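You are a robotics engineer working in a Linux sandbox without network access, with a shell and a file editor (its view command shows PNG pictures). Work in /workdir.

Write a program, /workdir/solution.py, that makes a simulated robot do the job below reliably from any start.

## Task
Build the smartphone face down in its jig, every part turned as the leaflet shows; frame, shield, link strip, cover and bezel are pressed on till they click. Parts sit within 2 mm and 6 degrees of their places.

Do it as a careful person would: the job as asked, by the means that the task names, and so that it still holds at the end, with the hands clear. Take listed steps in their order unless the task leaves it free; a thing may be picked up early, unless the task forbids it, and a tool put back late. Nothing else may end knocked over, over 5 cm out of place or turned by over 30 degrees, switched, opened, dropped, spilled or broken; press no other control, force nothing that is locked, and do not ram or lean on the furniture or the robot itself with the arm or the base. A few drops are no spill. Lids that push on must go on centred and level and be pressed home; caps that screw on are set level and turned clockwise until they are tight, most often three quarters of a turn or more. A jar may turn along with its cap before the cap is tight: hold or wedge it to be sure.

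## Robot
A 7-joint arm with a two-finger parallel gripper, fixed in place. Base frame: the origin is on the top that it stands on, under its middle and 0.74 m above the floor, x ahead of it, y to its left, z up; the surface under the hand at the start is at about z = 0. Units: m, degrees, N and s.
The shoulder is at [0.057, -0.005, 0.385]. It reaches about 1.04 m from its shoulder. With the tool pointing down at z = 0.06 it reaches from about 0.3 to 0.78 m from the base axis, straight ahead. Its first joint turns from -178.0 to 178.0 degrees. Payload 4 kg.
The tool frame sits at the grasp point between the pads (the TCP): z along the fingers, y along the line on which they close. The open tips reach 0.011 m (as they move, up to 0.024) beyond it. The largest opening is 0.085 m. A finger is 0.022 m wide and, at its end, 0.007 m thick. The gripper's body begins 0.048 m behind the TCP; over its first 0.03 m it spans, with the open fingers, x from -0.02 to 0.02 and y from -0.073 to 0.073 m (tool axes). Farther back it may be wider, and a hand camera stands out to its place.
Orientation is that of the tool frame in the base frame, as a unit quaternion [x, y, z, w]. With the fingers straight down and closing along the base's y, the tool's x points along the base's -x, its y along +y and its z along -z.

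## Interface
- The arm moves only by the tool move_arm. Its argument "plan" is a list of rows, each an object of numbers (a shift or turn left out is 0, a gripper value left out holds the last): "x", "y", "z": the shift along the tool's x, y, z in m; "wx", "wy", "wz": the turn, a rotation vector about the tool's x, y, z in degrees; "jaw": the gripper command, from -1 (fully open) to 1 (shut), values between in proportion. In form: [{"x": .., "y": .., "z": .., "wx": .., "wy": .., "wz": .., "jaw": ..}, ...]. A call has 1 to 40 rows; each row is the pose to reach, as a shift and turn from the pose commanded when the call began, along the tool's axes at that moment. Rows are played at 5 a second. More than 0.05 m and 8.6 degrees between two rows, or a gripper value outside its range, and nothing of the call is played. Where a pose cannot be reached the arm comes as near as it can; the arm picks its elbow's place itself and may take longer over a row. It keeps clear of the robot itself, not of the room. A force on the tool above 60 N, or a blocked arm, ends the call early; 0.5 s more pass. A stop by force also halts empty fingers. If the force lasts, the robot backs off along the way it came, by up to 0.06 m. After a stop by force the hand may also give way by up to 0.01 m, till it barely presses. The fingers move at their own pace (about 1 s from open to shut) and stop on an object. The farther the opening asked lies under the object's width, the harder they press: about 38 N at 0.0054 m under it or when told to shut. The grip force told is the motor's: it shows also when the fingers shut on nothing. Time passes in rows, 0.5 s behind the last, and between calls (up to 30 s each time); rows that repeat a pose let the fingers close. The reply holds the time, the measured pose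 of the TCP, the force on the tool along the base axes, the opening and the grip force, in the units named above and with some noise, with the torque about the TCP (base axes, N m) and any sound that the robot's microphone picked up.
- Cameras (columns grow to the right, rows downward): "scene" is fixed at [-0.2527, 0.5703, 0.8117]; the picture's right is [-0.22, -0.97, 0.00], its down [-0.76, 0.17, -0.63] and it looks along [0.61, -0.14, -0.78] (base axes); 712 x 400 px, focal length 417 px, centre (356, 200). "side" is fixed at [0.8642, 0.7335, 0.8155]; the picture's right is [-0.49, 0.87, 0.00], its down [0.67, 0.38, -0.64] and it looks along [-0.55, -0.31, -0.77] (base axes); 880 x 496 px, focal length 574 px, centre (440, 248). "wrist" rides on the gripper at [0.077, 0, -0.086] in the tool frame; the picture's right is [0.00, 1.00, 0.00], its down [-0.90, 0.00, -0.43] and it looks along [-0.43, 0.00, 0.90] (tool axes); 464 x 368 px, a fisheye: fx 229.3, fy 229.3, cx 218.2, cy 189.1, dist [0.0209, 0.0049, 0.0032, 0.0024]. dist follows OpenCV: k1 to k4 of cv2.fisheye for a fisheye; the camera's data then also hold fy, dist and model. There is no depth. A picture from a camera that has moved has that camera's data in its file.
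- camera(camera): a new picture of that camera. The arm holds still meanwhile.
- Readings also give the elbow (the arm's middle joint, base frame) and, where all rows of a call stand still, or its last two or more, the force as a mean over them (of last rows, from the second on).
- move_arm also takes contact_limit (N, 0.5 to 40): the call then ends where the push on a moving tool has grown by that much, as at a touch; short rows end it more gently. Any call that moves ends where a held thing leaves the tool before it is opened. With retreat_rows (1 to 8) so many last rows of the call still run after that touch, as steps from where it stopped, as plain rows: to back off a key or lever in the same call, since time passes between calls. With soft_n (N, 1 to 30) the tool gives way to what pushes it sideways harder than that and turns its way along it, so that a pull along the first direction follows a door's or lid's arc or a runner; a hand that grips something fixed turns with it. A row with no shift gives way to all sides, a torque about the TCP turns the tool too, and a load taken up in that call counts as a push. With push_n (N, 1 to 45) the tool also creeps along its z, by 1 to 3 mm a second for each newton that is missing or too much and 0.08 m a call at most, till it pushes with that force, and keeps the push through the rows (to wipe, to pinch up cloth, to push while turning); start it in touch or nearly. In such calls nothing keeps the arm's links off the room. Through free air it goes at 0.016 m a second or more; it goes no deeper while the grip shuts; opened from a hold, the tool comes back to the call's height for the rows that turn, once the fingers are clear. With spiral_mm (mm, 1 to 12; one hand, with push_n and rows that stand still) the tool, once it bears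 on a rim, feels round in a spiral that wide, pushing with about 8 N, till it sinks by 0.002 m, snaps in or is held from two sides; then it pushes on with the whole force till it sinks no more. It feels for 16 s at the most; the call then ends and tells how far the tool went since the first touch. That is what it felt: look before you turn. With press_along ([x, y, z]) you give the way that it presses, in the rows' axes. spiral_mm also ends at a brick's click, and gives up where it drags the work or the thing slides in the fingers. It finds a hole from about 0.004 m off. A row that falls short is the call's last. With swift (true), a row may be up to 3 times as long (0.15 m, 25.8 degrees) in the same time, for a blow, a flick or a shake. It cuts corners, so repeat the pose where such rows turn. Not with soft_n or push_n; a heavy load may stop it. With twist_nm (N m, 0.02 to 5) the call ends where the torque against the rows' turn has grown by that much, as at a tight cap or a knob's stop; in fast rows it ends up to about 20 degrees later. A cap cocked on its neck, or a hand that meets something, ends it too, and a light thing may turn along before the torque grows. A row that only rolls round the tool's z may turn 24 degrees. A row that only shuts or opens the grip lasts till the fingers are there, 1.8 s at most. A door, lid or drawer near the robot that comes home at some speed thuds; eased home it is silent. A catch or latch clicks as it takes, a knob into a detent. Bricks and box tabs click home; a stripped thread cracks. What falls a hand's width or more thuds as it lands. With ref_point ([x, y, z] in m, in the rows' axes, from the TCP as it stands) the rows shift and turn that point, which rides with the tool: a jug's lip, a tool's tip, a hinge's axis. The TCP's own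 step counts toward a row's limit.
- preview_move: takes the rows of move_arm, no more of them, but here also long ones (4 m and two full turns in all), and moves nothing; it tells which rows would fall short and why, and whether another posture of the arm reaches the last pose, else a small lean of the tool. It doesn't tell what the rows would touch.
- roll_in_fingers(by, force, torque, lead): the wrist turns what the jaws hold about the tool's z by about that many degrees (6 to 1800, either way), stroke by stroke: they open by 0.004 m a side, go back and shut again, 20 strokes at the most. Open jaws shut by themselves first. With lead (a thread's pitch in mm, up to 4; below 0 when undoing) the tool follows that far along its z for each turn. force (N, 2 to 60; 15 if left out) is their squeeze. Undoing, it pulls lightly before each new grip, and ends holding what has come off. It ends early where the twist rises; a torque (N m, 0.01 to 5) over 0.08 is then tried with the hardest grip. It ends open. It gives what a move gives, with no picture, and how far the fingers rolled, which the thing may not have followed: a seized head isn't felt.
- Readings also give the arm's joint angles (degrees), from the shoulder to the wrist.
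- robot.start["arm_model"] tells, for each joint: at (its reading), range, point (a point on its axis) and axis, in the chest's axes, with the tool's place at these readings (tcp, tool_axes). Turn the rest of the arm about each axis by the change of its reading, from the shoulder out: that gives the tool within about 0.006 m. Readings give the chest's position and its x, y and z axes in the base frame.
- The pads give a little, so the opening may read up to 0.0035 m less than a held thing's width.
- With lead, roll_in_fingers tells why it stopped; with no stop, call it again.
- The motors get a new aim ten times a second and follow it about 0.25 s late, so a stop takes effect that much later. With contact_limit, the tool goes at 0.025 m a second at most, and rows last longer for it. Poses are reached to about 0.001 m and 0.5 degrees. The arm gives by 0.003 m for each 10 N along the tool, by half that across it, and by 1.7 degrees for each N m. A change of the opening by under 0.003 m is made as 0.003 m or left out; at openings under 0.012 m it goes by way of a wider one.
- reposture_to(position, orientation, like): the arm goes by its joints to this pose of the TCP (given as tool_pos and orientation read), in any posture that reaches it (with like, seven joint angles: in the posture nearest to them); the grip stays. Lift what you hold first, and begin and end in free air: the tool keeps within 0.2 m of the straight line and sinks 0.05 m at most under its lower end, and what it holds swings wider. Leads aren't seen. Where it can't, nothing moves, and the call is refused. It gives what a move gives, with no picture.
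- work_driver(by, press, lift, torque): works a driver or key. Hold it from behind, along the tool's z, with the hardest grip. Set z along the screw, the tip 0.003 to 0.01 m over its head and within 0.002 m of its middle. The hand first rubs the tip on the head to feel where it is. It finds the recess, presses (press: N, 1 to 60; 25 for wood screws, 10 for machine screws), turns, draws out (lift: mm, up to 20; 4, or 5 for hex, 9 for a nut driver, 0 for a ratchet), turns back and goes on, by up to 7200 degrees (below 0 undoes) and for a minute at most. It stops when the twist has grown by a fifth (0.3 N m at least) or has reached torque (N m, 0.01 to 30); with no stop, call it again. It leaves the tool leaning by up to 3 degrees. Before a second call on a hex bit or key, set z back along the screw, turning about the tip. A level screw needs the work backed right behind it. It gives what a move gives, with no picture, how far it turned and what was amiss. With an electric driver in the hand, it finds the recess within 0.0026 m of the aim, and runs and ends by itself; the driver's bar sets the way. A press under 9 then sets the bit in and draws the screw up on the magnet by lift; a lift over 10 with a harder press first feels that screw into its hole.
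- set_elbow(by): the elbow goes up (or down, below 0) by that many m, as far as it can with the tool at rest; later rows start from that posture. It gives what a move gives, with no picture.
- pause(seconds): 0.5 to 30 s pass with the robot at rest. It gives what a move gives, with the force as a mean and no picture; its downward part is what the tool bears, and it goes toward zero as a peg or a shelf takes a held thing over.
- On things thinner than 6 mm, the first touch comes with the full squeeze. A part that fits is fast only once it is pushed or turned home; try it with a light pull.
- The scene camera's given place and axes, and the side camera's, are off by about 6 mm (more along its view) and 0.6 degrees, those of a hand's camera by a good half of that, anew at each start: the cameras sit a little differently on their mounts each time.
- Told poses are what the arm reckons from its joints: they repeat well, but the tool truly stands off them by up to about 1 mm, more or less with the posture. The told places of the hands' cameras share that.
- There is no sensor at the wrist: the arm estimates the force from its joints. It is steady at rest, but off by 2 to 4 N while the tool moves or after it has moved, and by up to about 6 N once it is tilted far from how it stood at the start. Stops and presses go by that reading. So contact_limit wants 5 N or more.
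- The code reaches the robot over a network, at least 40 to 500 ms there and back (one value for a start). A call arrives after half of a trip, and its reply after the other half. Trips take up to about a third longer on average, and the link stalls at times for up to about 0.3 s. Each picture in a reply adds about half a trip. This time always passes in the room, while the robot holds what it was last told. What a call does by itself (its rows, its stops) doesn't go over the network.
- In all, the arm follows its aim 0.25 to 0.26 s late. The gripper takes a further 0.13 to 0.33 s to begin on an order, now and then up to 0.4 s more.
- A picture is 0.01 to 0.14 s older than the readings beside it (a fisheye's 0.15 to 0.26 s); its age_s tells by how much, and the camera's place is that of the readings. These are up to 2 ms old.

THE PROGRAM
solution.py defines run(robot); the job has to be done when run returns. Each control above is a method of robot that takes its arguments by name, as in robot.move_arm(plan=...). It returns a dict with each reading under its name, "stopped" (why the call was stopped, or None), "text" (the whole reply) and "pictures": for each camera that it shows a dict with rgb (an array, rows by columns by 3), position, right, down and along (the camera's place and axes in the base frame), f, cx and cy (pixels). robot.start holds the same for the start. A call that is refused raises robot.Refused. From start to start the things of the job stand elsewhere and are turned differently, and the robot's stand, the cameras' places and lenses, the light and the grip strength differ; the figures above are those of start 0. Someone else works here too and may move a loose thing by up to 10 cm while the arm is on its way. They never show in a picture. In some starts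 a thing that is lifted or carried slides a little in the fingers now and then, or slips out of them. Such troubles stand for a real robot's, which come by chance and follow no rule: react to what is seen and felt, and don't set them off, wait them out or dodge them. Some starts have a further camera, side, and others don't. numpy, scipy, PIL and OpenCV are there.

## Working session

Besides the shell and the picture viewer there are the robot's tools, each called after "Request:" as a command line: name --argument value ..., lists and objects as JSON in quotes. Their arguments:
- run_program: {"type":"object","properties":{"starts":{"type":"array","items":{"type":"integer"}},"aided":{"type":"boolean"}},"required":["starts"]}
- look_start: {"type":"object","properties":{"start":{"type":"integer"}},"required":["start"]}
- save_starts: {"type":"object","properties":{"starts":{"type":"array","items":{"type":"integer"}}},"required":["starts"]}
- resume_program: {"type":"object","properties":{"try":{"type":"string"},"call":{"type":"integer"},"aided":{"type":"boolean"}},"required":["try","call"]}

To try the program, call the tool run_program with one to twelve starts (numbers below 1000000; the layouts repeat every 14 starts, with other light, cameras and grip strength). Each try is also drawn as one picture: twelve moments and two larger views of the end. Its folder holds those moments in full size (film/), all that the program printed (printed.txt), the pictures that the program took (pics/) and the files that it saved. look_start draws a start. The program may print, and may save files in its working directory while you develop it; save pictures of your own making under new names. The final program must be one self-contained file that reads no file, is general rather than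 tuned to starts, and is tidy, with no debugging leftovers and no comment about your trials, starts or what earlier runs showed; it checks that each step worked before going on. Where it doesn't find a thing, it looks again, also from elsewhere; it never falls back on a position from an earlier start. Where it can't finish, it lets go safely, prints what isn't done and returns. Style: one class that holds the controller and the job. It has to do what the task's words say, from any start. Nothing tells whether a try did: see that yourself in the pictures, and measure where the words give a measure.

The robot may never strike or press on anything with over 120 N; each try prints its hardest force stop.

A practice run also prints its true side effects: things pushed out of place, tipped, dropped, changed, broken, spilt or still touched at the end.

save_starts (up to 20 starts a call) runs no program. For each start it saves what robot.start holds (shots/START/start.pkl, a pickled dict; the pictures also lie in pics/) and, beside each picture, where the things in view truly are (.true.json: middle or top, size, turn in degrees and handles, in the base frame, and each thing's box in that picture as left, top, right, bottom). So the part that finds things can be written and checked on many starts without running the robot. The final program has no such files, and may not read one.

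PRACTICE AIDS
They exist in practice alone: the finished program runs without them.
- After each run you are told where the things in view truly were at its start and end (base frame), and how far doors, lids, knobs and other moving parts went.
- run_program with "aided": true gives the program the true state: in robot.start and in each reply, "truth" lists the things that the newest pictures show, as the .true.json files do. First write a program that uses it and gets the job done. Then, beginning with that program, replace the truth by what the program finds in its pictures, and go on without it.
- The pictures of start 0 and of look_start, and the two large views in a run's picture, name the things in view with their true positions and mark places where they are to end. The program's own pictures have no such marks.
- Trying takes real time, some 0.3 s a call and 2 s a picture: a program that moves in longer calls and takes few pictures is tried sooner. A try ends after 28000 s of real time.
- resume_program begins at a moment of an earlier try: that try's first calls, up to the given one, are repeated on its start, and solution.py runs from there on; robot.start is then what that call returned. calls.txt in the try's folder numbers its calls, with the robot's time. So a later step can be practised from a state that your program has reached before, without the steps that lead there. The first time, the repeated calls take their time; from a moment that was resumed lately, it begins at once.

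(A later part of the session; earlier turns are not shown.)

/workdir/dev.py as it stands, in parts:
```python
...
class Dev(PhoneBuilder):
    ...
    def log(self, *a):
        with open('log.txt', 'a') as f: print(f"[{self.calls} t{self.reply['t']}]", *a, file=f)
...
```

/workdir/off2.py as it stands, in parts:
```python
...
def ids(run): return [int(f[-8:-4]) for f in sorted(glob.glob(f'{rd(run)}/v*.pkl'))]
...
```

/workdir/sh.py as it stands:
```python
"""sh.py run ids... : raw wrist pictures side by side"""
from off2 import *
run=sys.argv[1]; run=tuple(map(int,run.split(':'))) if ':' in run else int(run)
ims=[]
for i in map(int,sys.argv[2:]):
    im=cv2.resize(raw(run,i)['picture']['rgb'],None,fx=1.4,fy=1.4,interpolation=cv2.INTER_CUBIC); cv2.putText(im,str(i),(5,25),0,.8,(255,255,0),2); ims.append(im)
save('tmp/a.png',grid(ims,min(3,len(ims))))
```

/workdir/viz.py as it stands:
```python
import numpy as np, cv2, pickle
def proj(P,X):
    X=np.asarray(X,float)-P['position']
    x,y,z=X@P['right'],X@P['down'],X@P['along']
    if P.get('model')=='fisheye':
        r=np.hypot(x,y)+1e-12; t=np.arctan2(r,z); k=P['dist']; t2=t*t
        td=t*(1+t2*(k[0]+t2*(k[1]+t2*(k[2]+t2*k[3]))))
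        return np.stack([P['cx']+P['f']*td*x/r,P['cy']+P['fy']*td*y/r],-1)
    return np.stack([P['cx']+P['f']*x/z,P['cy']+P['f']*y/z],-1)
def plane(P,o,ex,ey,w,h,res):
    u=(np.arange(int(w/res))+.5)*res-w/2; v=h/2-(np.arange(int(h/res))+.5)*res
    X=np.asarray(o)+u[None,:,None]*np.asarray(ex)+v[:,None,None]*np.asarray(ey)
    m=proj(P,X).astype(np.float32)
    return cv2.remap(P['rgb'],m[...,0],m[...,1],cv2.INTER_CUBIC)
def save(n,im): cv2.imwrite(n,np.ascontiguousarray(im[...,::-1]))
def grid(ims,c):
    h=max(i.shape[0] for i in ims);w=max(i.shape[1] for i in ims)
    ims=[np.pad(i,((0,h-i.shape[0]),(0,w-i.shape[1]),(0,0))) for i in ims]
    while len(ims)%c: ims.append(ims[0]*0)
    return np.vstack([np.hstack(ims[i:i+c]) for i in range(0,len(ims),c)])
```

Request:
run_program --starts '[0,9,6,12,8,5]'

```text
start 0: the program ran to its end; ended at 2408 s after 2937 calls; force stops 0; side effects: none; picture: runs/033_start0/film.png
truly, at the start (base frame, m): display panel middle [0.196, 0.511, 0.007], turned -97.0 degrees; black loudspeaker middle [0.11, 0.375, 0.014], turned 180.0 degrees; blue charging board middle [0.056, 0.375, 0.013], turned 180.0 degrees; vibration motor middle [0.06, 0.437, 0.014], turned 180.0 degrees; green main board middle [0.105, 0.313, 0.014], turned 180.0 degrees; white earpiece middle [0.208, 0.437, 0.014], turned 180.0 degrees; gold camera middle [0.158, 0.437, 0.014], turned 180.0 degrees; silver camera middle [0.11, 0.437, 0.015], turned 180.0 degrees; flat phone battery middle [0.395, 0.505, 0.002], turned -87.0 degrees; phone frame middle [0.586, 0.417, 0.014], turned 108.0 degrees; copper shield middle [0.032, 0.313, 0.012], turned 180.0 degrees; orange link strip middle [-0.008, 0.403, 0.012], turned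 180.0 degrees; teal phone cover middle [0.668, 0.354, 0.009], turned -176.0 degrees; camera bezel middle [0.18, 0.389, 0.013], turned 180.0 degrees; smartphone leaflet middle [0.384, 0.065, 0.133], turned -166.0 degrees; blue parts tray middle [0.576, 0.348, 0.006], turned -176.0 degrees
truly, at the end (base frame, m): display panel middle [0.34, 0.355, 0.022], turned 180.0 degrees; black loudspeaker middle [0.11, 0.375, 0.014], turned 180.0 degrees; blue charging board middle [0.056, 0.375, 0.013], turned 180.0 degrees; vibration motor middle [0.451, 0.42, 0.007], turned -146.0 degrees; green main board middle [0.105, 0.313, 0.014], turned 180.0 degrees; white earpiece middle [0.211, 0.433, 0.014], turned 145.0 degrees; gold camera middle [0.158, 0.437, 0.014], turned 180.0 degrees; silver camera middle [0.576, 0.347, 0.015], turned -175.0 degrees; flat phone battery middle [0.395, 0.505, 0.002], turned -87.0 degrees; phone frame middle [0.34, 0.355, 0.026], turned -180.0 degrees; copper shield middle [0.032, 0.313, 0.012], turned 180.0 degrees; orange link strip middle [-0.008, 0.403, 0.012], turned 180.0 degrees; teal phone cover middle [0.668, 0.354, 0.009], turned -176.0 degrees; camera bezel middle [0.18, 0.389, 0.013], turned 180.0 degrees; blue parts tray middle [0.576, 0.347, 0.006], turned -176.0 degrees; phone jig middle [0.34, 0.355, 0.013], turned 180.0 degrees
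the display slipped out of the fingers; trying again
the display slipped out of the fingers; trying again
the motor does not show in the fingers; trying again
looking for the motor
looking for the motor
the motor is nowhere to be seen; trying again
looking for the motor
the motor is nowhere to be seen; trying again
looking for the motor
the motor is nowhere to be seen; trying again
looking for the motor
the motor does not show in the fingers; trying again
looking for the motor
the motor is nowhere to be seen; trying again
looking for the motor
the motor is nowhere to be seen; trying again
looking for the motor
the motor is nowhere to be seen; trying again
looking for the motor
the motor is nowhere to be seen; trying again
looking for the motor
the motor is nowhere to be seen; trying again
looking for the motor
the motor is nowhere to be seen; trying again
looking for the motor
the motor is nowhere to be seen; trying again
looking for the motor
the motor is nowhere to be seen; trying again
the motor could not be put in its place; not done: motor, charging board, loudspeaker, silver camera, gold camera, earpiece, battery, main board, shield, link strip, cover, bezel

start 9: the program ran to its end; ended at 1739 s after 1448 calls; force stops 1, the hardest at 60 N; side effects: none; picture: runs/033_start9/film.png
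truly, at the start (base frame, m): display panel middle [0.756, -0.29, 0.013], turned 27.0 degrees; black loudspeaker middle [0.272, 0.117, 0.014], turned 135.0 degrees; blue charging board middle [0.234, 0.155, 0.013], turned 135.0 degrees; vibration motor middle [0.281, 0.196, 0.014], turned 135.0 degrees; green main board middle [0.225, 0.076, 0.014], turned 135.0 degrees; white earpiece middle [0.385, 0.091, 0.014], turned 135.0 degrees; gold camera middle [0.35, 0.127, 0.014], turned 135.0 degrees; silver camera middle [0.316, 0.161, 0.015], turned 135.0 degrees; flat phone battery middle [0.445, 0.138, 0.002], turned 139.0 degrees; phone frame middle [0.553, -0.247, 0.013], turned -122.0 degrees; copper shield middle [0.286, 0.046, 0.01], turned 119.0 degrees; orange link strip middle [0.209, 0.22, 0.012], turned 135.0 degrees; teal phone cover middle [0.696, -0.283, 0.009], turned 140.0 degrees; camera bezel middle [0.332, 0.077, 0.013], turned 135.0 degrees; phone jig middle [0.421, -0.06, 0.013], turned 135.0 degrees; blue parts tray middle [0.625, -0.224, 0.006], turned 140.0 degrees
truly, at the end (base frame, m): display panel middle [0.421, -0.06, 0.022], turned 135.0 degrees; black loudspeaker middle [0.471, -0.037, 0.028], turned 135.0 degrees; blue charging board middle [0.457, -0.023, 0.028], turned 135.0 degrees; vibration motor middle [0.444, -0.01, 0.028], turned 135.0 degrees; green main board middle [0.401, -0.081, 0.029], turned 135.0 degrees; white earpiece middle [0.396, -0.108, 0.028], turned 135.0 degrees; gold camera middle [0.382, -0.095, 0.029], turned 135.0 degrees; silver camera middle [0.371, -0.083, 0.029], turned 135.0 degrees; flat phone battery middle [0.431, -0.05, 0.028], turned 135.0 degrees; phone frame middle [0.421, -0.06,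 0.025], turned 135.0 degrees; copper shield middle [0.412, -0.092, 0.032], turned 135.0 degrees; orange link strip middle [0.43, -0.05, 0.031], turned 135.0 degrees; teal phone cover middle [0.421, -0.06, 0.031], turned 135.0 degrees; camera bezel middle [0.377, -0.089, 0.037], turned 135.0 degrees; smartphone leaflet middle [0.272, -0.27, 0.133], turned 127.0 degrees; phone jig middle [0.421, -0.06, 0.013], turned 135.0 degrees
the silver camera does not show in the fingers; trying again
the silver camera does not show in the fingers; trying again
the silver camera does not show in the fingers; trying again
the silver camera does not show in the fingers; trying again
the silver camera does not show in the fingers; trying again
the silver camera does not show in the fingers; trying again
the silver camera does not show in the fingers; trying again
the silver camera does not show in the fingers; trying again
the silver camera does not show in the fingers; trying again
the arm finds no way there; trying again
looking for the bezel
the bezel is nowhere to be seen; trying again
the phone is built

start 6: the program ran to its end; ended at 1611 s after 1170 calls; force stops 1, the hardest at 60 N; side effects: none; picture: runs/033_start6/film.png
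truly, at the start (base frame, m): display panel middle [0.451, 0.46, 0.008], turned 61.0 degrees; black loudspeaker middle [0.151, 0.326, 0.014], turned 178.0 degrees; blue charging board middle [0.097, 0.327, 0.013], turned 178.0 degrees; vibration motor middle [0.103, 0.389, 0.014], turned 178.0 degrees; green main board middle [0.144, 0.264, 0.014], turned 178.0 degrees; white earpiece middle [0.251, 0.385, 0.014], turned 178.0 degrees; gold camera middle [0.201, 0.386, 0.014], turned 178.0 degrees; silver camera middle [0.153, 0.388, 0.015], turned 178.0 degrees; flat phone battery middle [0.347, 0.451, 0.002], turned 58.0 degrees; phone frame middle [0.599, 0.303, 0.013], turned 90.0 degrees; copper shield middle [0.203, 0.269, 0.009], turned 140.0 degrees; orange link strip middle [0.034, 0.357, 0.012], turned 178.0 degrees; teal phone cover middle [0.726, 0.336, 0.009], turned -178.0 degrees; camera bezel middle [0.221, 0.337, 0.013], turned 178.0 degrees; smartphone leaflet middle [0.391, 0.018, 0.133], turned 166.0 degrees; phone jig middle [0.39, 0.305, 0.013], turned 180.0 degrees
truly, at the end (base frame, m): display panel middle [0.39, 0.305, 0.022], turned -180.0 degrees; black loudspeaker middle [0.409, 0.357, 0.028], turned -180.0 degrees; blue charging board middle [0.389, 0.357, 0.028], turned -180.0 degrees; vibration motor middle [0.371, 0.357, 0.028], turned -180.0 degrees; green main board middle [0.391, 0.276, 0.029], turned -180.0 degrees; white earpiece middle [0.407, 0.254, 0.028], turned -180.0 degrees; gold camera middle [0.387, 0.253, 0.029], turned -179.0 degrees; silver camera middle [0.372, 0.253, 0.029], turned -179.0 degrees; flat phone battery middle [0.391, 0.319, 0.028], turned -180.0 degrees; phone frame middle [0.39, 0.305,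 0.025], turned -180.0 degrees; copper shield middle [0.406, 0.276, 0.032], turned -180.0 degrees; orange link strip middle [0.39, 0.319, 0.031], turned 180.0 degrees; teal phone cover middle [0.39, 0.305, 0.031], turned -180.0 degrees; camera bezel middle [0.38, 0.253, 0.037], turned -180.0 degrees; phone jig middle [0.39, 0.305, 0.013], turned -180.0 degrees; blue parts tray middle [0.634, 0.332, 0.006], turned -178.0 degrees
the motor does not show in the fingers; trying again
the motor does not show in the fingers; trying again
the motor does not show in the fingers; trying again
the motor does not show in the fingers; trying again
the motor does not show in the fingers; trying again
the motor slipped out of the fingers; trying again
looking for the motor
the charging board slipped out of the fingers; trying again
looking for the charging board
the charging board has shifted in the fingers; trying again
the phone is built

start 12: the program ran to its end; ended at 1281 s after 866 calls; force stops 1, the hardest at 60 N; side effects: none; picture: runs/033_start12/film.png
truly, at the start (base frame, m): display panel middle [0.629, 0.308, 0.013], turned 178.0 degrees; black loudspeaker middle [0.251, 0.324, 0.014], turned 178.0 degrees; blue charging board middle [0.197, 0.326, 0.013], turned 178.0 degrees; vibration motor middle [0.203, 0.388, 0.014], turned 178.0 degrees; green main board middle [0.244, 0.262, 0.014], turned 178.0 degrees; white earpiece middle [0.351, 0.383, 0.014], turned 178.0 degrees; gold camera middle [0.301, 0.384, 0.014], turned 178.0 degrees; silver camera middle [0.253, 0.386, 0.015], turned 178.0 degrees; flat phone battery middle [0.579, 0.466, 0.002], turned -73.0 degrees; phone frame middle [0.727, 0.363, 0.013], turned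 129.0 degrees; copper shield middle [0.171, 0.264, 0.012], turned 178.0 degrees; orange link strip middle [0.134, 0.356, 0.012], turned 178.0 degrees; teal phone cover middle [0.814, 0.299, 0.009], turned 177.0 degrees; camera bezel middle [0.322, 0.336, 0.013], turned 178.0 degrees; blue parts tray middle [0.241, 0.324, 0.007], turned 178.0 degrees; phone jig middle [0.49, 0.305, 0.013], turned 180.0 degrees
truly, at the end (base frame, m): display panel middle [0.49, 0.305, 0.022], turned 180.0 degrees; black loudspeaker middle [0.509, 0.356, 0.028], turned 180.0 degrees; blue charging board middle [0.489, 0.357, 0.028], turned 179.0 degrees; vibration motor middle [0.47, 0.357, 0.028], turned 180.0 degrees; green main board middle [0.49, 0.276, 0.029], turned 180.0 degrees; white earpiece middle [0.505, 0.253, 0.028], turned 180.0 degrees; gold camera middle [0.486, 0.253, 0.029], turned -180.0 degrees; silver camera middle [0.471, 0.253, 0.029], turned 180.0 degrees; flat phone battery middle [0.49, 0.319, 0.028], turned 180.0 degrees; phone frame middle [0.49, 0.305, 0.025], turned 180.0 degrees; copper shield middle [0.505, 0.276, 0.032], turned 179.0 degrees; orange link strip middle [0.489, 0.318, 0.031], turned 179.0 degrees; teal phone cover middle [0.49, 0.305, 0.031], turned 180.0 degrees; camera bezel middle [0.479, 0.253, 0.037], turned -179.0 degrees; phone jig middle [0.49, 0.305, 0.013], turned -180.0 degrees; smartphone leaflet middle [0.426, 0.054, 0.133], turned 173.0 degrees
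the phone is built

start 8: the program ran to its end; ended at 2250 s after 2726 calls; force stops 1, the hardest at 60 N; side effects: none; picture: runs/033_start8/film.png
truly, at the start (base frame, m): display panel middle [0.681, 0.004, 0.011], turned -42.0 degrees; black loudspeaker middle [0.343, 0.187, 0.014], turned 135.0 degrees; blue charging board middle [0.305, 0.226, 0.013], turned 135.0 degrees; vibration motor middle [0.351, 0.267, 0.014], turned 135.0 degrees; green main board middle [0.296, 0.147, 0.014], turned 135.0 degrees; white earpiece middle [0.456, 0.162, 0.014], turned 135.0 degrees; gold camera middle [0.421, 0.197, 0.014], turned 135.0 degrees; silver camera middle [0.387, 0.231, 0.015], turned 135.0 degrees; flat phone battery middle [0.512, -0.136, 0.009], turned 44.0 degrees; phone frame middle [0.764, -0.132, 0.015], turned -40.0 degrees; copper shield middle [0.345, 0.113, 0.009], turned 38.0 degrees; orange link strip middle [0.279, 0.291, 0.012], turned 135.0 degrees; teal phone cover middle [0.762, -0.197, 0.009], turned 140.0 degrees; camera bezel middle [0.402, 0.148, 0.013], turned 135.0 degrees; blue parts tray middle [0.336, 0.194, 0.007], turned 135.0 degrees
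truly, at the end (base frame, m): display panel middle [0.491, 0.011, 0.022], turned 135.0 degrees; black loudspeaker middle [0.541, 0.033, 0.028], turned 135.0 degrees; green main board middle [0.47, -0.01, 0.029], turned 135.0 degrees; flat phone battery middle [0.501, 0.02, 0.028], turned 135.0 degrees; phone frame middle [0.491, 0.011, 0.025], turned 135.0 degrees; copper shield middle [0.481, -0.021, 0.032], turned -46.0 degrees; orange link strip middle [0.5, 0.021, 0.031], turned 134.0 degrees; teal phone cover middle [0.491, 0.011, 0.031], turned 135.0 degrees; camera bezel middle [0.447, -0.019, 0.037], turned 135.0 degrees; phone jig middle [0.491, 0.011, 0.013], turned 135.0 degrees; smartphone leaflet middle [0.311, -0.219, 0.133], turned 123.0 degrees; blue parts tray middle [0.692, -0.138, 0.006], turned 140.0 degrees; blue parts tray middle [0.338, 0.192, 0.007], turned 135.0 degrees
looking for the main board
the main board is nowhere to be seen; trying again
looking for the main board
the phone is built

start 5: the program ran to its end; ended at 2073 s after 1249 calls; force stops 1, the hardest at 60 N; side effects: none; picture: runs/033_start5/film.png
truly, at the start (base frame, m): display panel middle [0.869, -0.302, 0.015], turned -179.0 degrees; black loudspeaker middle [0.412, 0.051, 0.014], turned 137.0 degrees; blue charging board middle [0.372, 0.088, 0.013], turned 137.0 degrees; vibration motor middle [0.417, 0.131, 0.014], turned 137.0 degrees; green main board middle [0.366, 0.009, 0.014], turned 137.0 degrees; white earpiece middle [0.526, 0.03, 0.014], turned 137.0 degrees; gold camera middle [0.489, 0.064, 0.014], turned 137.0 degrees; silver camera middle [0.454, 0.097, 0.015], turned 137.0 degrees; flat phone battery middle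 [0.395, 0.232, 0.01], turned -79.0 degrees; phone frame middle [0.728, -0.204, 0.013], turned -57.0 degrees; copper shield middle [0.312, 0.059, 0.012], turned 137.0 degrees; orange link strip middle [0.344, 0.152, 0.012], turned 137.0 degrees; teal phone cover middle [0.853, -0.3, 0.009], turned 156.0 degrees; camera bezel middle [0.473, 0.014, 0.013], turned 137.0 degrees; blue parts tray middle [0.405, 0.058, 0.007], turned 137.0 degrees; phone jig middle [0.562, -0.131, 0.013], turned 135.0 degrees
truly, at the end (base frame, m): display panel middle [0.562, -0.131, 0.022], turned 135.0 degrees; black loudspeaker middle [0.612, -0.107, 0.028], turned 135.0 degrees; blue charging board middle [0.598, -0.093, 0.028], turned 135.0 degrees; vibration motor middle [0.585, -0.08, 0.028], turned 136.0 degrees; green main board middle [0.542, -0.151, 0.029], turned 135.0 degrees; white earpiece middle [0.537, -0.179, 0.028], turned 135.0 degrees; gold camera middle [0.524, -0.165, 0.029], turned 135.0 degrees; silver camera middle [0.512, -0.154, 0.029], turned 135.0 degrees; flat phone battery middle [0.573, -0.121, 0.028], turned 135.0 degrees; phone frame middle [0.562, -0.131, 0.026], turned 135.0 degrees; copper shield middle [0.553, -0.162, 0.032], turned 133.0 degrees; orange link strip middle [0.571, -0.12, 0.032], turned 136.0 degrees; teal phone cover middle [0.844, -0.295, 0.009], turned 179.0 degrees; camera bezel middle [0.473, 0.014, 0.013], turned 137.0 degrees; blue parts tray middle [0.77, -0.262, 0.006], turned 156.0 degrees; phone jig middle [0.562, -0.131, 0.013], turned 135.0 degrees
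the display slipped out of the fingers; trying again
the earpiece slipped out of the fingers; trying again
looking for the earpiece
the fingers find no room at the earpiece; trying again
the fingers find no room at the earpiece; trying again
the fingers find no room at the earpiece; trying again
looking for the earpiece
the battery slipped out of the fingers; trying again
looking for the battery
looking for the main board
the main board is nowhere to be seen; trying again
the fingers find no room at the cover; trying again
the fingers find no room at the cover; trying again
the fingers find no room at the cover; trying again
the fingers find no room at the cover; trying again
the fingers find no room at the cover; trying again
the fingers find no room at the cover; trying again
the fingers find no room at the cover; trying again
the fingers find no room at the cover; trying again
the fingers find no room at the cover; trying again
the fingers find no room at the cover; trying again
the cover could not be put in its place; not done: cover, bezel
```

```bash
cd /workdir; cat > lg.sh <<'E'
#!/bin/bash
# lg.sh run start : short log
d=$(ls -d runs/$(printf %03d $1)_start$2); grep -v '  fit ' $d/log.txt | sed 's/np.float64//g; s/np.int64//g; s/array//g; s/  */ /g; s/, /,/g; s/stopped in row \([0-9]*\): the force on the tool changed[^[]*/row\1 /; s/ t[0-9.]*\]/]/' | grep -v '! move_arm row[0-9]* \[\]' | cut -c1-${W:-170}
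E
for s in 9 6 12 8 5; do echo "--- $s"; ./lg.sh 33 $s | sed -n '/===== link/,/===== cover/p' | grep -i 'press\|!\|MISFIT\|NUDGE\|TROUBLE'; done; grep -B4 -A3 '60 N' runs/033_start12/trace.txt | cut -c1-260
```

```text
--- 9
[1091] MISFIT link strip [-0.25,-0.06,1.51] [0.2,1.4,-0.6] rise 2.04
[1106] ! move_arm stopped in row 4: the force on the tool passed its limit at 60 N (the readings are from after the stop); the commanded pose is now the measured one ['he
[1106] pressed strip 22 [-1.3 0.2 2.4] [-2.18 -2.32 41.46] 1
[1116] MISFIT link strip [0.1,0.13,-0.5] [0.1,-3.0,0.2] rise -0.06
[1163] MISFIT main board [0.38,0.41,0.05] [-0.4,-1.2,2.9] rise 1.26
--- 6
[937] MISFIT link strip [-0.19,0.39,1.28] [-0.3,1.3,-0.4] rise 1.64
[953] ! move_arm stopped in row 4: the force on the tool passed its limit at 60 N (the readings are from after the stop); the commanded pose is now the measured one ['hea
[953] pressed strip 24 [-0.3 -0.2 1.4] [-2.04 -1.59 44.07] 1
[962] MISFIT link strip [-0.36,0.13,-0.02] [-0.9,-2.8,-0.0] rise 0.3
[1000] MISFIT main board [0.28,0.94,0.27] [-0.9,-2.7,2.7] rise 2.1
[1000] NUDGE main board
[1004] ! move_arm row13 ["stopped in row 13: the force on the tool changed by as much as was asked; the commanded pose now lies on the row's line,as far along as the tool
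[1015] MISFIT main board [0.0,0.18,0.38] [-0.9,-2.6,1.2] rise 1.84
[1015] NUDGE main board
[1019] ! move_arm row13 ["stopped in row 13: the force on the tool changed by as much as was asked; the commanded pose now lies on the row's line,as far along as the tool
[1030] MISFIT main board [0.08,0.4,0.07] [-0.7,-3.2,3.0] rise 2.23
[1030] NUDGE main board
[1034] ! move_arm row11 ["stopped in row 11: the force on the tool changed by as much as was asked; the commanded pose now lies on the row's line,as far along as the tool
[1045] MISFIT main board [0.06,0.24,0.04] [-0.8,-2.9,1.2] rise 1.62
--- 12
[666] MISFIT link strip [-0.05,-0.04,1.15] [-0.6,0.8,-0.5] rise 1.58
[684] ! move_arm stopped in row 3: the force on the tool passed its limit at 60 N (the readings are from after the stop); the commanded pose is now the measured one ['hea
[684] pressed strip 28 [-2.2 -1.4 1.2] [-2.4 1.4 3.9] 1
[693] MISFIT link strip [0.22,0.05,-0.41] [-0.5,-1.1,-0.1] rise -0.24
[732] MISFIT main board [0.4,0.02,0.23] [-0.4,-1.2,1.4] rise 1.09
--- 8
[2223] ! move_arm row17 ["stopped in row 17: the force on the tool changed by as much as was asked; the commanded pose now lies on the row's line,as far along as the tool
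[2275] MISFIT link strip [0.19,0.2,1.47] [-0.5,0.4,-0.5] rise 1.81
[2292] ! move_arm stopped in row 2: the force on the tool passed its limit at 60 N (the readings are from after the stop); the commanded pose is now the measured one ['he
[2292] pressed strip 26 [-2.1 -0.3 2. ] [-0.6 1.2 2.2] 1
[2301] MISFIT link strip [-0.12,0.11,0.04] [-1.3,-4.1,0.4] rise 0.7
[2460] TROUBLE the main board is nowhere to be seen
[2587] MISFIT main board [0.24,-1.75,1.65] [0.9,-0.8,-6.4] rise 3.47
[2587] NUDGE main board
[2591] ! move_arm row11 ["stopped in row 11: the force on the tool changed by as much as was asked; the commanded pose now lies on the row's line,as far along as the tool
[2602] MISFIT main board [0.58,0.46,0.65] [0.3,-0.6,-0.9] rise 1.15
--- 5
[886] MISFIT link strip [0.43,-0.15,0.98] [1.6,1.3,-0.2] rise 1.24
[904] ! move_arm stopped in row 5: the force on the tool passed its limit at 60 N (the readings are from after the stop); the commanded pose is now the measured one ['hea
[904] pressed strip 28 [-1.3 0.9 3.2] [-1.35 -0.2 39.98] 1
[913] MISFIT link strip [0.87,0.12,-1.17] [2.0,-1.7,0.4] rise -0.75
[952] MISFIT main board [0.2,0.19,0.47] [-0.7,-2.2,1.6] rise 1.83
[952] NUDGE main board
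[956] ! move_arm row15 ["stopped in row 15: the force on the tool changed by as much as was asked; the commanded pose now lies on the row's line,as far along as the tool 
[1085] TROUBLE the main board is nowhere to be seen
[1092] MISFIT main board [-0.03,-0.23,0.74] [0.0,-1.2,2.6] rise 1.85
[1092] NUDGE main board
[1096] ! move_arm row12 ["stopped in row 12: the force on the tool changed by as much as was asked; the commanded pose now lies on the row's line,as far along as the tool
[1107] MISFIT main board [0.26,-0.2,1.16] [0.2,0.4,2.1] rise 1.81
680 980.9 move_arm 5 {} [498.7, 324.1, 57.8] [-172.4, 0.9, -0.2] w 0.0432 7.8 F [-1.93, 0.32, 27.75] q [36.7, 56.4, 0.4, 86.3, -0.1, 36.4, -28.8] None []
681 982.6 move_arm 5 {} [498.9, 324.1, 57.5] [-172.4, 1.0, -0.2] w 0.0435 9.1 F [-2.12, 0.3, 30.81] q [36.7, 56.4, 0.4, 86.5, -0.1, 36.1, -28.8] None []
682 984.9 move_arm 5 {} [499.4, 323.8, 57.5] [-172.4, 1.3, -0.4] w 0.0439 11.0 F [-2.55, 0.33, 34.15] q [36.6, 56.4, 0.4, 86.7, -0.1, 35.7, -28.7] None []
683 986.6 move_arm 5 {} [499.3, 323.8, 57.4] [-172.4, 1.4, -0.4] w 0.0439 11.6 F [-1.37, 0.39, 35.14] q [36.7, 56.3, 0.5, 86.9, -0.1, 35.4, -28.8] None []
684 987.8 move_arm 5 {} [499.9, 324.4, 59.3] [-172.4, 1.3, -0.0] w 0.0445 0.0 F [-2.4, 1.4, 3.9] q [37.0, 56.2, 0.7, 86.4, 0.0, 36.2, -29.1] stopped in row 3: the force on the tool passed its limit at 60 N (the readings are from after the stop); the commanded 
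685 988.9 move_arm 2 {} [496.7, 322.3, 61.9] [-172.4, 0.1, -0.3] w 0.0449 0.1 F [-1.7, 0.2, 0.5] q [36.2, 56.0, 0.0, 86.2, -0.4, 37.5, -28.3] None []
686 989.9 move_arm 1 {} [497.0, 322.2, 67.5] [-172.4, 0.1, -0.3] w 0.0449 0.1 F [-0.3, 0.0, 0.7] q [36.2, 55.4, 0.0, 86.3, -0.4, 38.1, -28.3] None []
687 991.4 move_arm 1 {} [496.8, 322.1, 67.4] [-172.4, 0.1, -0.3] w 0.0847 0.0 F [-0.27, 0.1, 0.84] q [36.2, 55.4, 0.0, 86.2, -0.4, 38.1, -28.3] None []
```

```bash
cd /workdir; ./lg.sh 33 0 | head -60
```

```text
[30] ! move_arm row20 ["stopped in row 20: the force on the tool changed by as much as was asked; the commanded pose now lies on the row's line,as far along as the tool g
[46] refused reposture_to was refused: it found no way there; nothing moved [-0.09819431107949614,0.39445735819463307,0.1821661226590779] [ 112. 33. 0. 108. 0. 39. -132.]
[46] refused reposture_to was refused: it found no way there; nothing moved [-0.09819431107949614,0.39445735819463307,0.1821661226590779] [ 100. 35. -17. 108. 15. 40. -14
[46] refused reposture_to was refused: it found no way there; nothing moved [-0.09819431107949614,0.39445735819463307,0.1821661226590779] [ 124. 33. 17. 109. -15. 40. -11
[47] refused reposture_to was refused: it found no way there; nothing moved [-0.09833725202094583,0.3941508203564701,0.1821661226590779] [ 112. 33. 0. 108. 0. 39. -142.]
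[52] ===== display
[66] RATING display 0.85 [213.61,536.08,-0.02] [-92.5,0.0,0.0]
[66] PLAN display [213.6,536.08,-0.01] [-92.5,0.0,0.0] hold [0.0,0.0,18.82] [-90.0,0.0,0.0] cost 2.9110 width 0.0600 bite 0.0007
[71] last look [-0.25,0.05,-0.0] [0.0,0.0,0.0] 0.688733308339975
[74] at grip [-0.04,0.12,-0.69] [0.1,-0.3,0.4]
[75] closed [-0.04,0.12,-0.99] [0.1,-0.3,0.4] 0.0597 10.4 [-1.27 -1.03 -0.15]
[75] TROUBLE the display slipped out of the fingers
[83] RATING display 0.89 [214.13,537.94,-0.19] [-92.6,0.0,-0.0]
[83] PLAN display [214.08,537.94,-0.02] [-92.6,0.0,-0.0] hold [0.0,0.0,18.83] [90.0,0.0,0.0] cost 2.9673 width 0.0600 bite 0.0007
[87] last look [0.19,-0.14,-0.0] [0.0,0.0,-0.0] 0.9612037068983588
[89] at grip [-0.04,0.16,-0.19] [-0.0,-0.0,0.0]
[90] closed [-0.04,0.16,-0.39] [-0.0,-0.0,0.0] 0.06 14.2 [ 0.08 0.51 -0.55]
[90] TROUBLE the display slipped out of the fingers
[98] RATING display 0.88 [214.21,540.46,-0.29] [-92.4,0.0,-0.0]
[98] PLAN display [214.14,540.46,-0.03] [-92.4,0.0,-0.0] hold [-0.0,-1.89,20.58] [90.0,10.0,0.0] cost 3.9421 width 0.0600 bite 0.0006
[102] last look [0.1,0.22,-0.0] [0.0,0.0,-0.0] 0.9206318128077758
[104] at grip [-0.26,0.09,0.21] [-0.0,-0.2,0.0]
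[105] closed [-0.12,-0.01,-0.58] [-0.0,-0.2,-0.1] 0.06 14.3 [-1.16 1.05 0.8 ]
[110] grip [0.47,0.27,-0.26] [0.0,0.1,-0.3] 0.68 1
[113] grip [0.05,-0.02,-0.11] [-0.0,0.1,-0.1] 0.64 1
[114] above rim 6.0 drop 0.0 [0.48,0.38,7.45] [0.2,0.2,-0.3]
[119] down [0.39,0.14,-0.34] [-0.1,0.1,-0.1] [ 0.76 0.82 -0.12]
[129] RATING display 0.75 [339.97,356.08,20.18] [-179.9,-0.0,-0.0]
[129] MISFIT display [0.17,0.02,0.2] [0.1,-0.3,-0.5] rise 0.91
[129] ===== frame
[137] RATING frame 0.72 [585.77,417.85,11.59] [108.0,0.9,-2.3]
[137] PLAN frame [585.77,417.85,12.51] [108.0,0.9,-2.3] hold [0.0,0.0,17.82] [90.0,0.0,0.0] cost 1.9157 width 0.0600 bite 0.0012
[141] last look [0.18,-0.2,-0.01] [-0.0,0.0,0.0] 0.7710285674665881
[143] at grip [-0.44,-0.11,0.09] [0.1,-0.1,-0.3]
[144] closed [-0.43,-0.1,-0.11] [0.1,-0.1,-0.3] 0.06 14.2 [ 0.54 -0.07 -1.86]
[149] grip [0.34,0.12,-0.75] [0.0,-0.3,1.0] 0.67 1
[152] grip [0.29,-0.28,-0.29] [-0.0,-0.2,-0.1] 0.69 1
[153] above rim 3.5 drop 0.3 [0.3,0.08,4.89] [-0.1,0.0,-0.1]
[158] down [0.4,0.28,1.09] [-0.1,0.0,-0.1] [ 0.15 -0.19 -1.59]
[168] RATING frame 0.78 [339.54,355.89,23.64] [-180.0,0.0,-0.1]
[168] MISFIT frame [-0.24,0.39,-0.09] [0.0,-0.2,-0.5] rise 0.54
[172] ! move_arm row37 ['heard: snap',"stopped in row 37: the force on the tool changed by as much as was asked; the commanded pose now lies on the row's line,as far alon
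[172] pressed frame [0.15,0.77,2.53] [-0.1,0.2,0.2] [-0.7 1.1 1.6]
[181] RATING frame 0.7 [339.57,355.35,22.72] [-179.9,0.0,-0.0]
[181] MISFIT frame [-0.25,0.83,-1.18] [0.1,-0.3,-0.5] rise -0.43
[181] ===== motor
[191] RATING motor 0.86 [59.54,437.68,10.8] [-179.8,0.0,0.0]
[191] PLAN motor [59.53,437.73,10.96] [-179.8,0.0,0.0] hold [0.0,0.0,26.59] [90.0,0.0,0.0] cost 1.0705 width 0.0127 bite 0.0012
[196] last look [-0.05,-0.22,-0.0] [-0.0,0.0,0.0] 0.9375274140429056
[198] at grip [0.04,0.22,-0.15] [0.0,-0.2,0.0]
[199] closed [0.04,0.22,-0.25] [0.0,-0.1,-0.1] 0.0128 13.3 [ 0.42 -0.04 -0.71]
[204] grip [0.28,0.28,-0.0] [-0.0,-0.0,-0.3] 0.09 9
[204] TROUBLE the motor does not show in the fingers
[211] RATING motor 0.0 [462.88,395.43,5.13] [92.8,0.0,0.0]
[223] RATING motor 0.11 [451.84,420.0,3.66] [-145.5,1.3,3.3]
[230] RATING motor 0.0 [61.97,437.56,-0.4] [178.4,7.6,14.8]
[244] refused reposture_to was refused: it found no way there; nothing moved [-0.10187598241073477,0.3943404385749718,0.1820504761843741] [112. 33. 0. 108. 0. 39. 98.]
[253] RATING motor 0.1 [451.57,419.88,3.75] [-145.9,-1.7,2.8]
[260] RATING motor 0.0 [54.44,432.26,16.87] [-178.6,-0.0,-0.0]
[266] RATING motor 0.95 [211.87,437.89,10.55] [-179.9,-0.1,-1.9]
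```

```bash
cd /workdir; for s in 0 9 6 12 8 5; do d=runs/033_start$s; ls -l --time-style=+%H:%M $d/log.txt $d/v0003.pkl $d/v0004.pkl 2>/dev/null | awk '{printf "%s ",$6}'; du -sh $d | cut -f1; done; df -h /workdir | tail -1; python3 - <<'E'
from off2 import *
r=(33,0); I=ids(r); print([i for i in I if 185<i<275])
E
./lg.sh 33 0 | sed -n '60,75p'; grep 'fit motor' runs/033_start0/log.txt | sed -n '1,9p' | cut -c1-170
```

```text
03:08 01:55 374M
02:34 01:55 356M
02:29 01:55 324M
02:21 01:55 295M
02:51 01:55 374M
03:55 01:55 383M
/dev/vda        252G  7.2G   74G   9% /
[187, 191, 196, 204, 208, 211, 214, 217, 220, 223, 227, 230, 233, 236, 239, 243, 247, 250, 253, 257, 260, 263, 266]
[266] RATING motor 0.95 [211.87,437.89,10.55] [-179.9,-0.1,-1.9]
[284] awkward 10.645474432314378 11.73636291591704
[285] SLIDE motor [ 3.6 -4.2 0. ] -30 [211.89,437.7,40.38] [0.1,0.0,0.0]
[289] ! move_arm row17 ["stopped in row 17: the force on the tool changed by as much as was asked; the commanded pose now lies on the row's line,as far along as the tool 
[290] slid [1.18,0.45,-1.3] [-0.2,0.3,0.3] [0.6 0.2 2.8]
[299] RATING motor 0.1 [213.56,431.63,11.48] [140.1,-1.0,16.6]
[312] RATING motor 0.0 [64.75,436.46,1.16] [-177.9,-39.8,5.4]
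[319] RATING motor 0.02 [329.6,296.59,9.15] [-178.8,-0.0,-0.0]
[333] refused reposture_to was refused: it found no way there; nothing moved [-0.10201892335218446,0.3946469764131348,0.1820504761843741] [112. 33. 0. 108. 0. 39. 88.]
[342] RATING motor 0.11 [451.39,419.56,3.69] [-146.2,-4.1,4.3]
[349] RATING motor 0.0 [54.0,432.97,16.36] [-177.9,-6.2,-6.9]
[361] RATING motor 0.0 [-8.33,374.8,5.26] [-180.0,0.0,0.0]
[375] refused reposture_to was refused: it found no way there; nothing moved [-0.10103568975444069,0.2969911045963211,0.1820504761843741] [118. 26. 0. 125. 0. 30. 2.]
[375] refused reposture_to was refused: it found no way there; nothing moved [-0.10103568975444069,0.2969911045963211,0.1820504761843741] [105. 27. -17. 124. 15. 31. -14.
[375] refused reposture_to was refused: it found no way there; nothing moved [-0.10103568975444069,0.2969911045963211,0.1820504761843741] [131. 26. 17. 125. -15. 31. 17.]
[376] refused reposture_to was refused: it found no way there; nothing moved [-0.10072915191627767,0.2971340455377708,0.18205047618437406] [118. 26. 0. 125. 0. 30. -8.]
[191 t289.4]   fit motor [187, 191] (8, 8, 8, 20, 20, 12) [59.56, 437.61, 10.8] [0.3, -0.4, -0.9] 1.0 
[191 t289.4]   fit motor [187, 191] (2, 2, 2, 0.05, 0.05, 3) [59.53, 437.69, 10.8] [0.2, -0.0, -0.0] 1.0 
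[191 t289.4]   fit motor [187, 191] (8, 8, 8, 20, 20, 12) [59.57, 437.62, 10.8] [-179.7, 0.4, 0.8] 1.0 
[191 t289.4]   fit motor [187, 191] (2, 2, 2, 0.05, 0.05, 3) [59.54, 437.68, 10.8] [-179.8, 0.0, 0.0] 1.0 
[191 t289.4]   fit motor [187, 191] (2, 2, 0.02, 0.05, 0.05, 2) [59.53, 437.73, 10.96] [-179.8, 0.0, 0.0] 1.0 
[196 t295.2]   fit motor [196] (4, 4, 0.02, 0.05, 0.05, 4) [59.58, 437.95, 10.96] [-179.8, 0.0, 0.0] 0.94 
[204 t306.4]   fit motor [204] (0.4, 3, 0.3, 3, 0.5, 1) [319.6, 406.9, 48.16] [-179.8, -0.3, -0.8] 0.71 
[204 t306.4]   fit motor [204] (0.4, 3, 0.3, 3, 0.5, 1) [319.6, 406.88, 48.13] [-179.8, -0.3, -0.8] 0.71 
[204 t306.4]   fit motor [204] (0.4, 3, 0.3, 3, 0.5, 1) [319.72, 410.16, 48.17] [-179.8, -0.2, -0.5] 0.28 
```

```bash
cd /workdir; python3 sh.py 33:0 196 204 220 223 263 266
```

```text
(no output)
```

View /workdir/tmp/a.png

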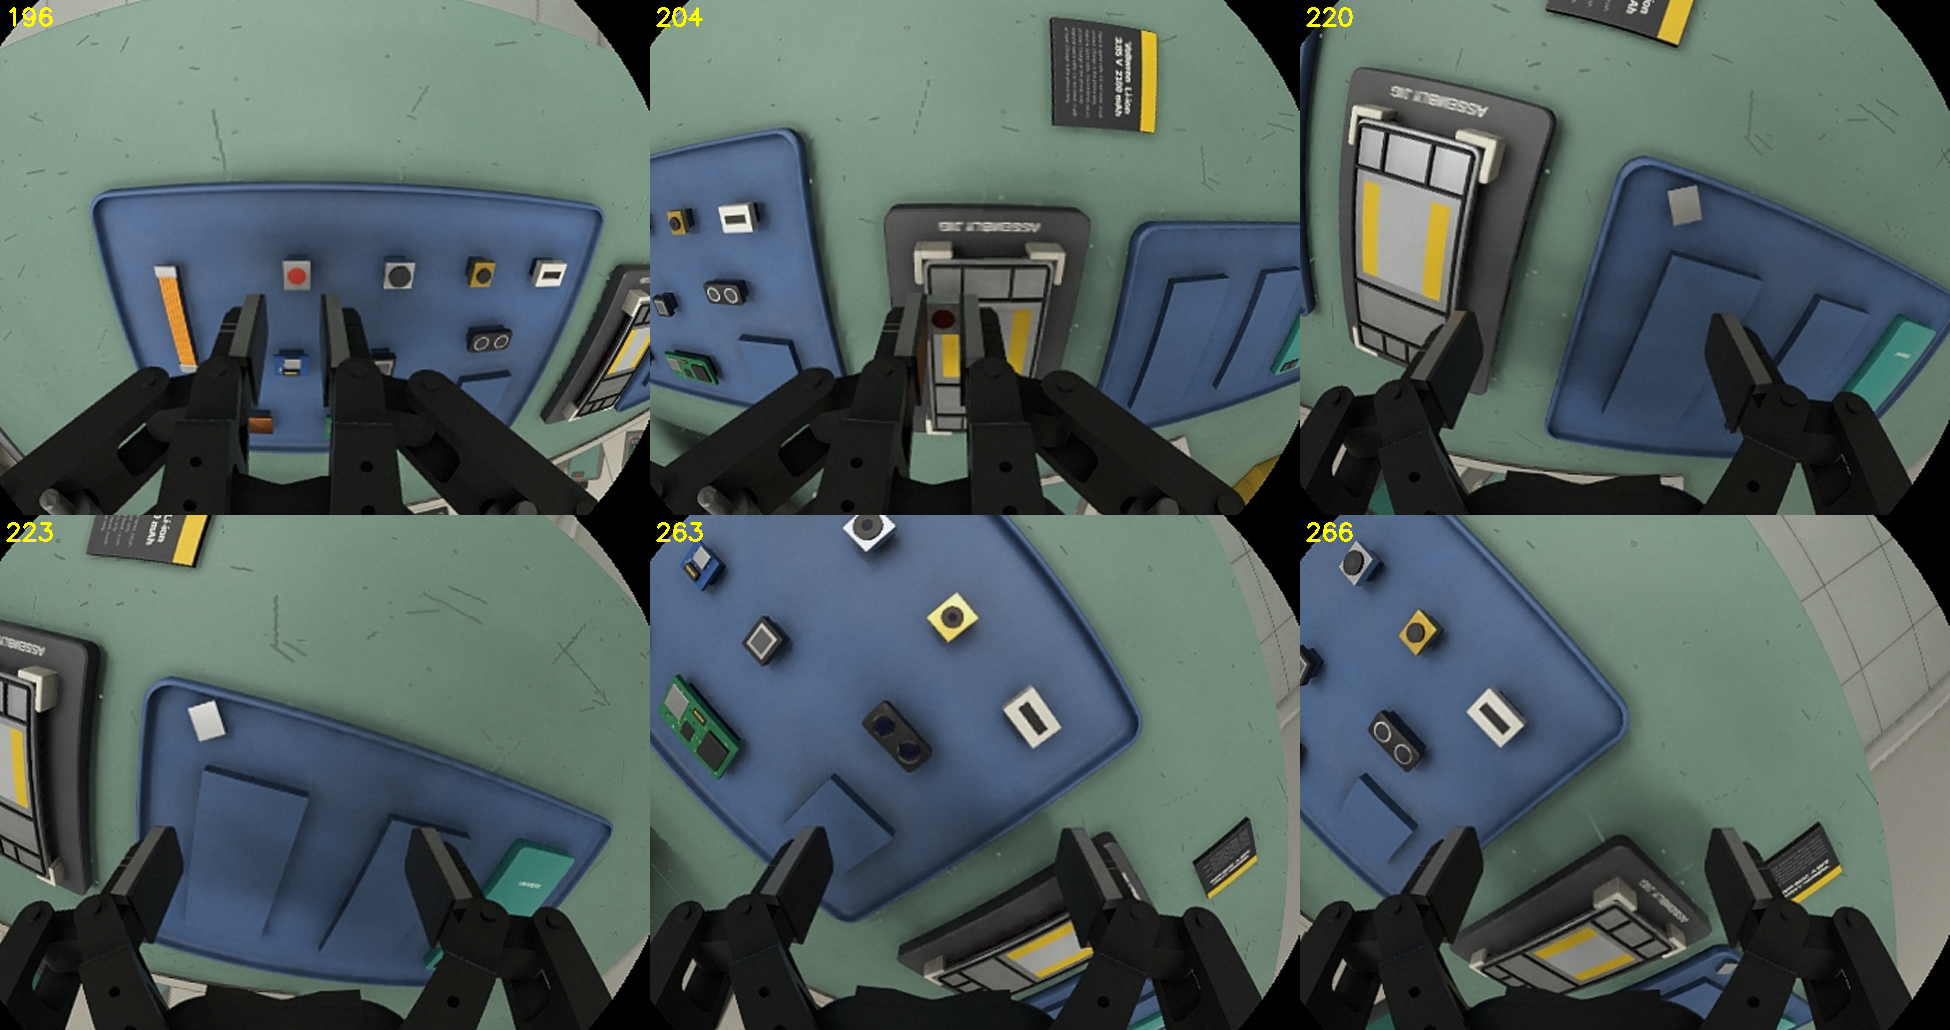

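```bash
cd /workdir; awk '$1>=199 && $1<=209' runs/033_start0/trace.txt | cut -c1-250; awk '$1>=74 && $1<=77' runs/033_start0/trace.txt | cut -c1-330; echo; ./lg.sh 33 6 | grep -B6 -A6 'slipped\|shifted' | grep -v refused | cut -c1-150 | head -50
```

```text
199 300.5 move_arm 1 {} [59.8, 438.0, 37.8] [-89.8, -0.1, 0.1] w 0.0128 13.3 F [0.42, -0.04, -0.71] q [90.0, 52.1, 0.1, 108.1, -0.2, 19.9, 0.3] None []
200 301.7 move_arm 3 {} [59.5, 438.1, 46.3] [-89.8, -0.0, 0.0] w 0.0128 13.3 F [-0.3, 0.0, -1.8] q [90.0, 51.0, 0.1, 108.3, -0.1, 20.8, 0.3] None []
201 302.9 move_arm 3 {} [59.6, 437.3, 74.7] [-89.8, -0.0, 0.0] w 0.0128 13.2 F [-1.0, -0.3, -0.8] q [89.9, 47.1, 0.0, 108.6, 0.0, 24.3, 0.1] None []
202 305.4 reposture_to 0 {} [320.1, 407.0, 75.2] [-89.8, 0.4, -0.2] w 0.0128 13.3 F [0.3, -0.3, -0.7] q [56.3, 50.0, -1.1, 99.4, 0.6, 30.4, 32.7] None []
203 306.4 pause 0 {'seconds': 0.5} [320.0, 407.0, 75.0] [-89.8, 0.4, -0.2] w 0.0128 13.8 F [0.31, -0.32, -0.85] q [56.4, 50.0, -1.0, 99.4, 0.7, 30.4, 32.6] None []
205 310.6 move_arm 1 {} [483.8, 389.7, 73.0] [-87.2, -0.2, -0.3] w 0.0847 0.0 F [0.02, -0.27, -1.75] q [42.7, 58.1, 0.5, 77.5, -0.7, 44.6, 50.8] None []
206 314.0 reposture_to 0 {} [451.3, 348.4, 59.0] [-90.0, 0.1, 0.1] w 0.0847 0.1 F [-0.1, -1.0, -2.0] q [42.0, 54.9, 0.7, 90.4, -1.0, 34.6, 49.3] None []
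207 315.1 pause 0 {'seconds': 0.5} [451.3, 348.5, 58.6] [-89.8, -0.0, 0.0] w 0.0847 0.0 F [0.06, -0.91, -1.84] q [42.0, 54.9, 0.7, 90.3, -1.0, 34.8, 49.3] None []
209 316.7 reposture_to 0 {} [527.2, 348.4, 58.9] [-90.0, 0.0, -0.2] w 0.0847 0.0 F [0.8, -0.4, -0.7] q [36.5, 60.1, -0.1, 75.9, 0.1, 44.0, 53.4] None []
74 123.4 move_arm 4 {} [213.6, 536.2, 19.5] [177.4, -0.2, -0.5] w 0.0684 0.1 F [-1.06, -0.56, -1.28] q [74.0, 61.9, 0.6, 82.1, -1.4, 35.8, -75.2] None []
75 124.6 move_arm 1 {} [213.6, 536.2, 19.8] [177.4, -0.2, -0.5] w 0.0597 10.4 F [-1.27, -1.03, -0.15] q [74.0, 61.8, 0.6, 82.2, -1.4, 35.6, -75.2] None []
76 127.2 move_arm 5 {} [213.0, 535.9, 68.1] [177.4, -0.2, -0.5] w 0.0563 0.0 F [-0.4, 0.9, -2.1] q [74.2, 56.6, 0.8, 82.9, -1.5, 40.2, -75.2] None []
77 128.6 move_arm 1 {} [213.1, 536.1, 68.0] [177.4, -0.2, -0.5] w 0.0853 0.1 F [-0.31, 0.88, -1.77] q [74.2, 56.6, 0.8, 82.9, -1.5, 40.2, -75.2] None []

[310] grip [-0.57,0.38,-0.0] [-0.1,0.0,6.3] 0.09 9
[323] RATING motor 0.78 [634.85,331.86,11.13] [-178.1,0.0,0.0]
[323] PLAN motor [634.85,331.8,10.96] [-178.1,0.0,0.0] hold [0.0,0.0,26.59] [90.0,0.0,0.0] cost 1.0378 width 0.0127 bite 0.0012
[328] last look [0.4,0.3,0.0] [0.2,-0.0,0.0] 0.9245948897319795
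[330] at grip [0.01,-0.16,0.16] [0.2,0.1,0.1]
[331] closed [0.01,-0.06,0.06] [-0.1,0.0,0.2] 0.0128 7.8 [-0.93 1.27 1.53]
[333] TROUBLE the motor slipped out of the fingers
[340] RATING motor 0.02 [428.3,379.91,13.59] [112.4,59.5,21.5]
[352] RATING motor 0.78 [500.85,373.58,4.41] [-154.1,-0.0,-0.0]
[352] PLAN motor [500.98,373.63,3.96] [-154.0,-0.0,-0.0] hold [-2.84,0.0,29.05] [180.0,20.0,0.0] cost 3.0327 width 0.0148 bite 0.0012
[357] last look [0.04,-0.0,0.0] [0.1,-0.0,-0.0] 0.9710890108289337
[360] at grip [-0.73,0.44,0.39] [0.0,-0.1,-0.1]
[361] closed [-0.47,0.7,-0.05] [0.0,-0.1,-0.1] 0.0152 9.8 [-0.45 0.83 -0.28]
--
[386] ===== charging board
[401] RATING charging board 0.46 [96.76,326.28,11.12] [178.2,-0.0,-0.0]
[405] PLAN charging board [96.81,326.28,10.96] [178.2,-0.0,-0.0] hold [0.0,0.0,25.37] [180.0,0.0,0.0] cost 2.2714 width 0.0148 bite 0.0012
[410] last look [-0.36,-0.25,0.0] [0.3,-0.0,-0.0] 0.625806439051369
[413] at grip [0.5,0.77,0.43] [0.1,-0.2,-0.2]
[414] closed [0.5,0.77,0.43] [0.1,-0.2,-0.2] 0.0152 11.5 [-0.02 -1.41 1.31]
[416] TROUBLE the charging board slipped out of the fingers
[423] RATING charging board 0.04 [369.36,377.58,9.43] [89.2,7.0,-2.3]
[435] RATING charging board 0.57 [315.6,341.26,-0.38] [-13.3,0.0,0.0]
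[435] PLAN charging board [315.48,341.31,-0.04] [-13.3,0.0,0.0] hold [0.0,0.0,25.37] [0.0,0.0,0.0] cost 2.4878 width 0.0148 bite 0.0012
[440] last look [-0.16,0.0,0.0] [0.5,0.0,0.0] 0.8325878135333417
[443] at grip [-0.09,0.38,0.23] [-0.1,-0.2,-0.3]
[444] closed [0.48,-0.26,0.33] [-0.1,-0.2,-0.3] 0.0157 12.3 [ 0.1 0.53 -1.27]
[449] grip [-2.08,0.74,-0.04] [0.1,2.2,-0.0] 0.23 9
[452] grip [0.42,0.05,-0.03] [0.2,-0.5,-0.0] 0.22 9
[452] TROUBLE the charging board has shifted in the fingers
[456] grip [-0.39,0.01,-0.04] [0.0,0.8,-0.1] 0.18 9
[469] RATING charging board 0.44 [634.05,331.36,10.8] [-177.5,0.0,0.0]
[469] PLAN charging board [634.1,331.37,10.96] [-177.5,0.0,0.0] hold [0.0,0.0,25.37] [0.0,0.0,0.0] cost 2.2364 width 0.0148 bite 0.0012
[474] last look [-0.4,-0.17,-0.0] [-0.4,0.0,-0.0] 0.6268900049602943
[476] at grip [0.01,-0.04,-0.37] [-0.3,0.1,-0.0]
[477] closed [0.11,-0.04,-0.47] [0.2,0.1,-0.0] 0.0152 10.3 [0.3 0.56 0.44]
```

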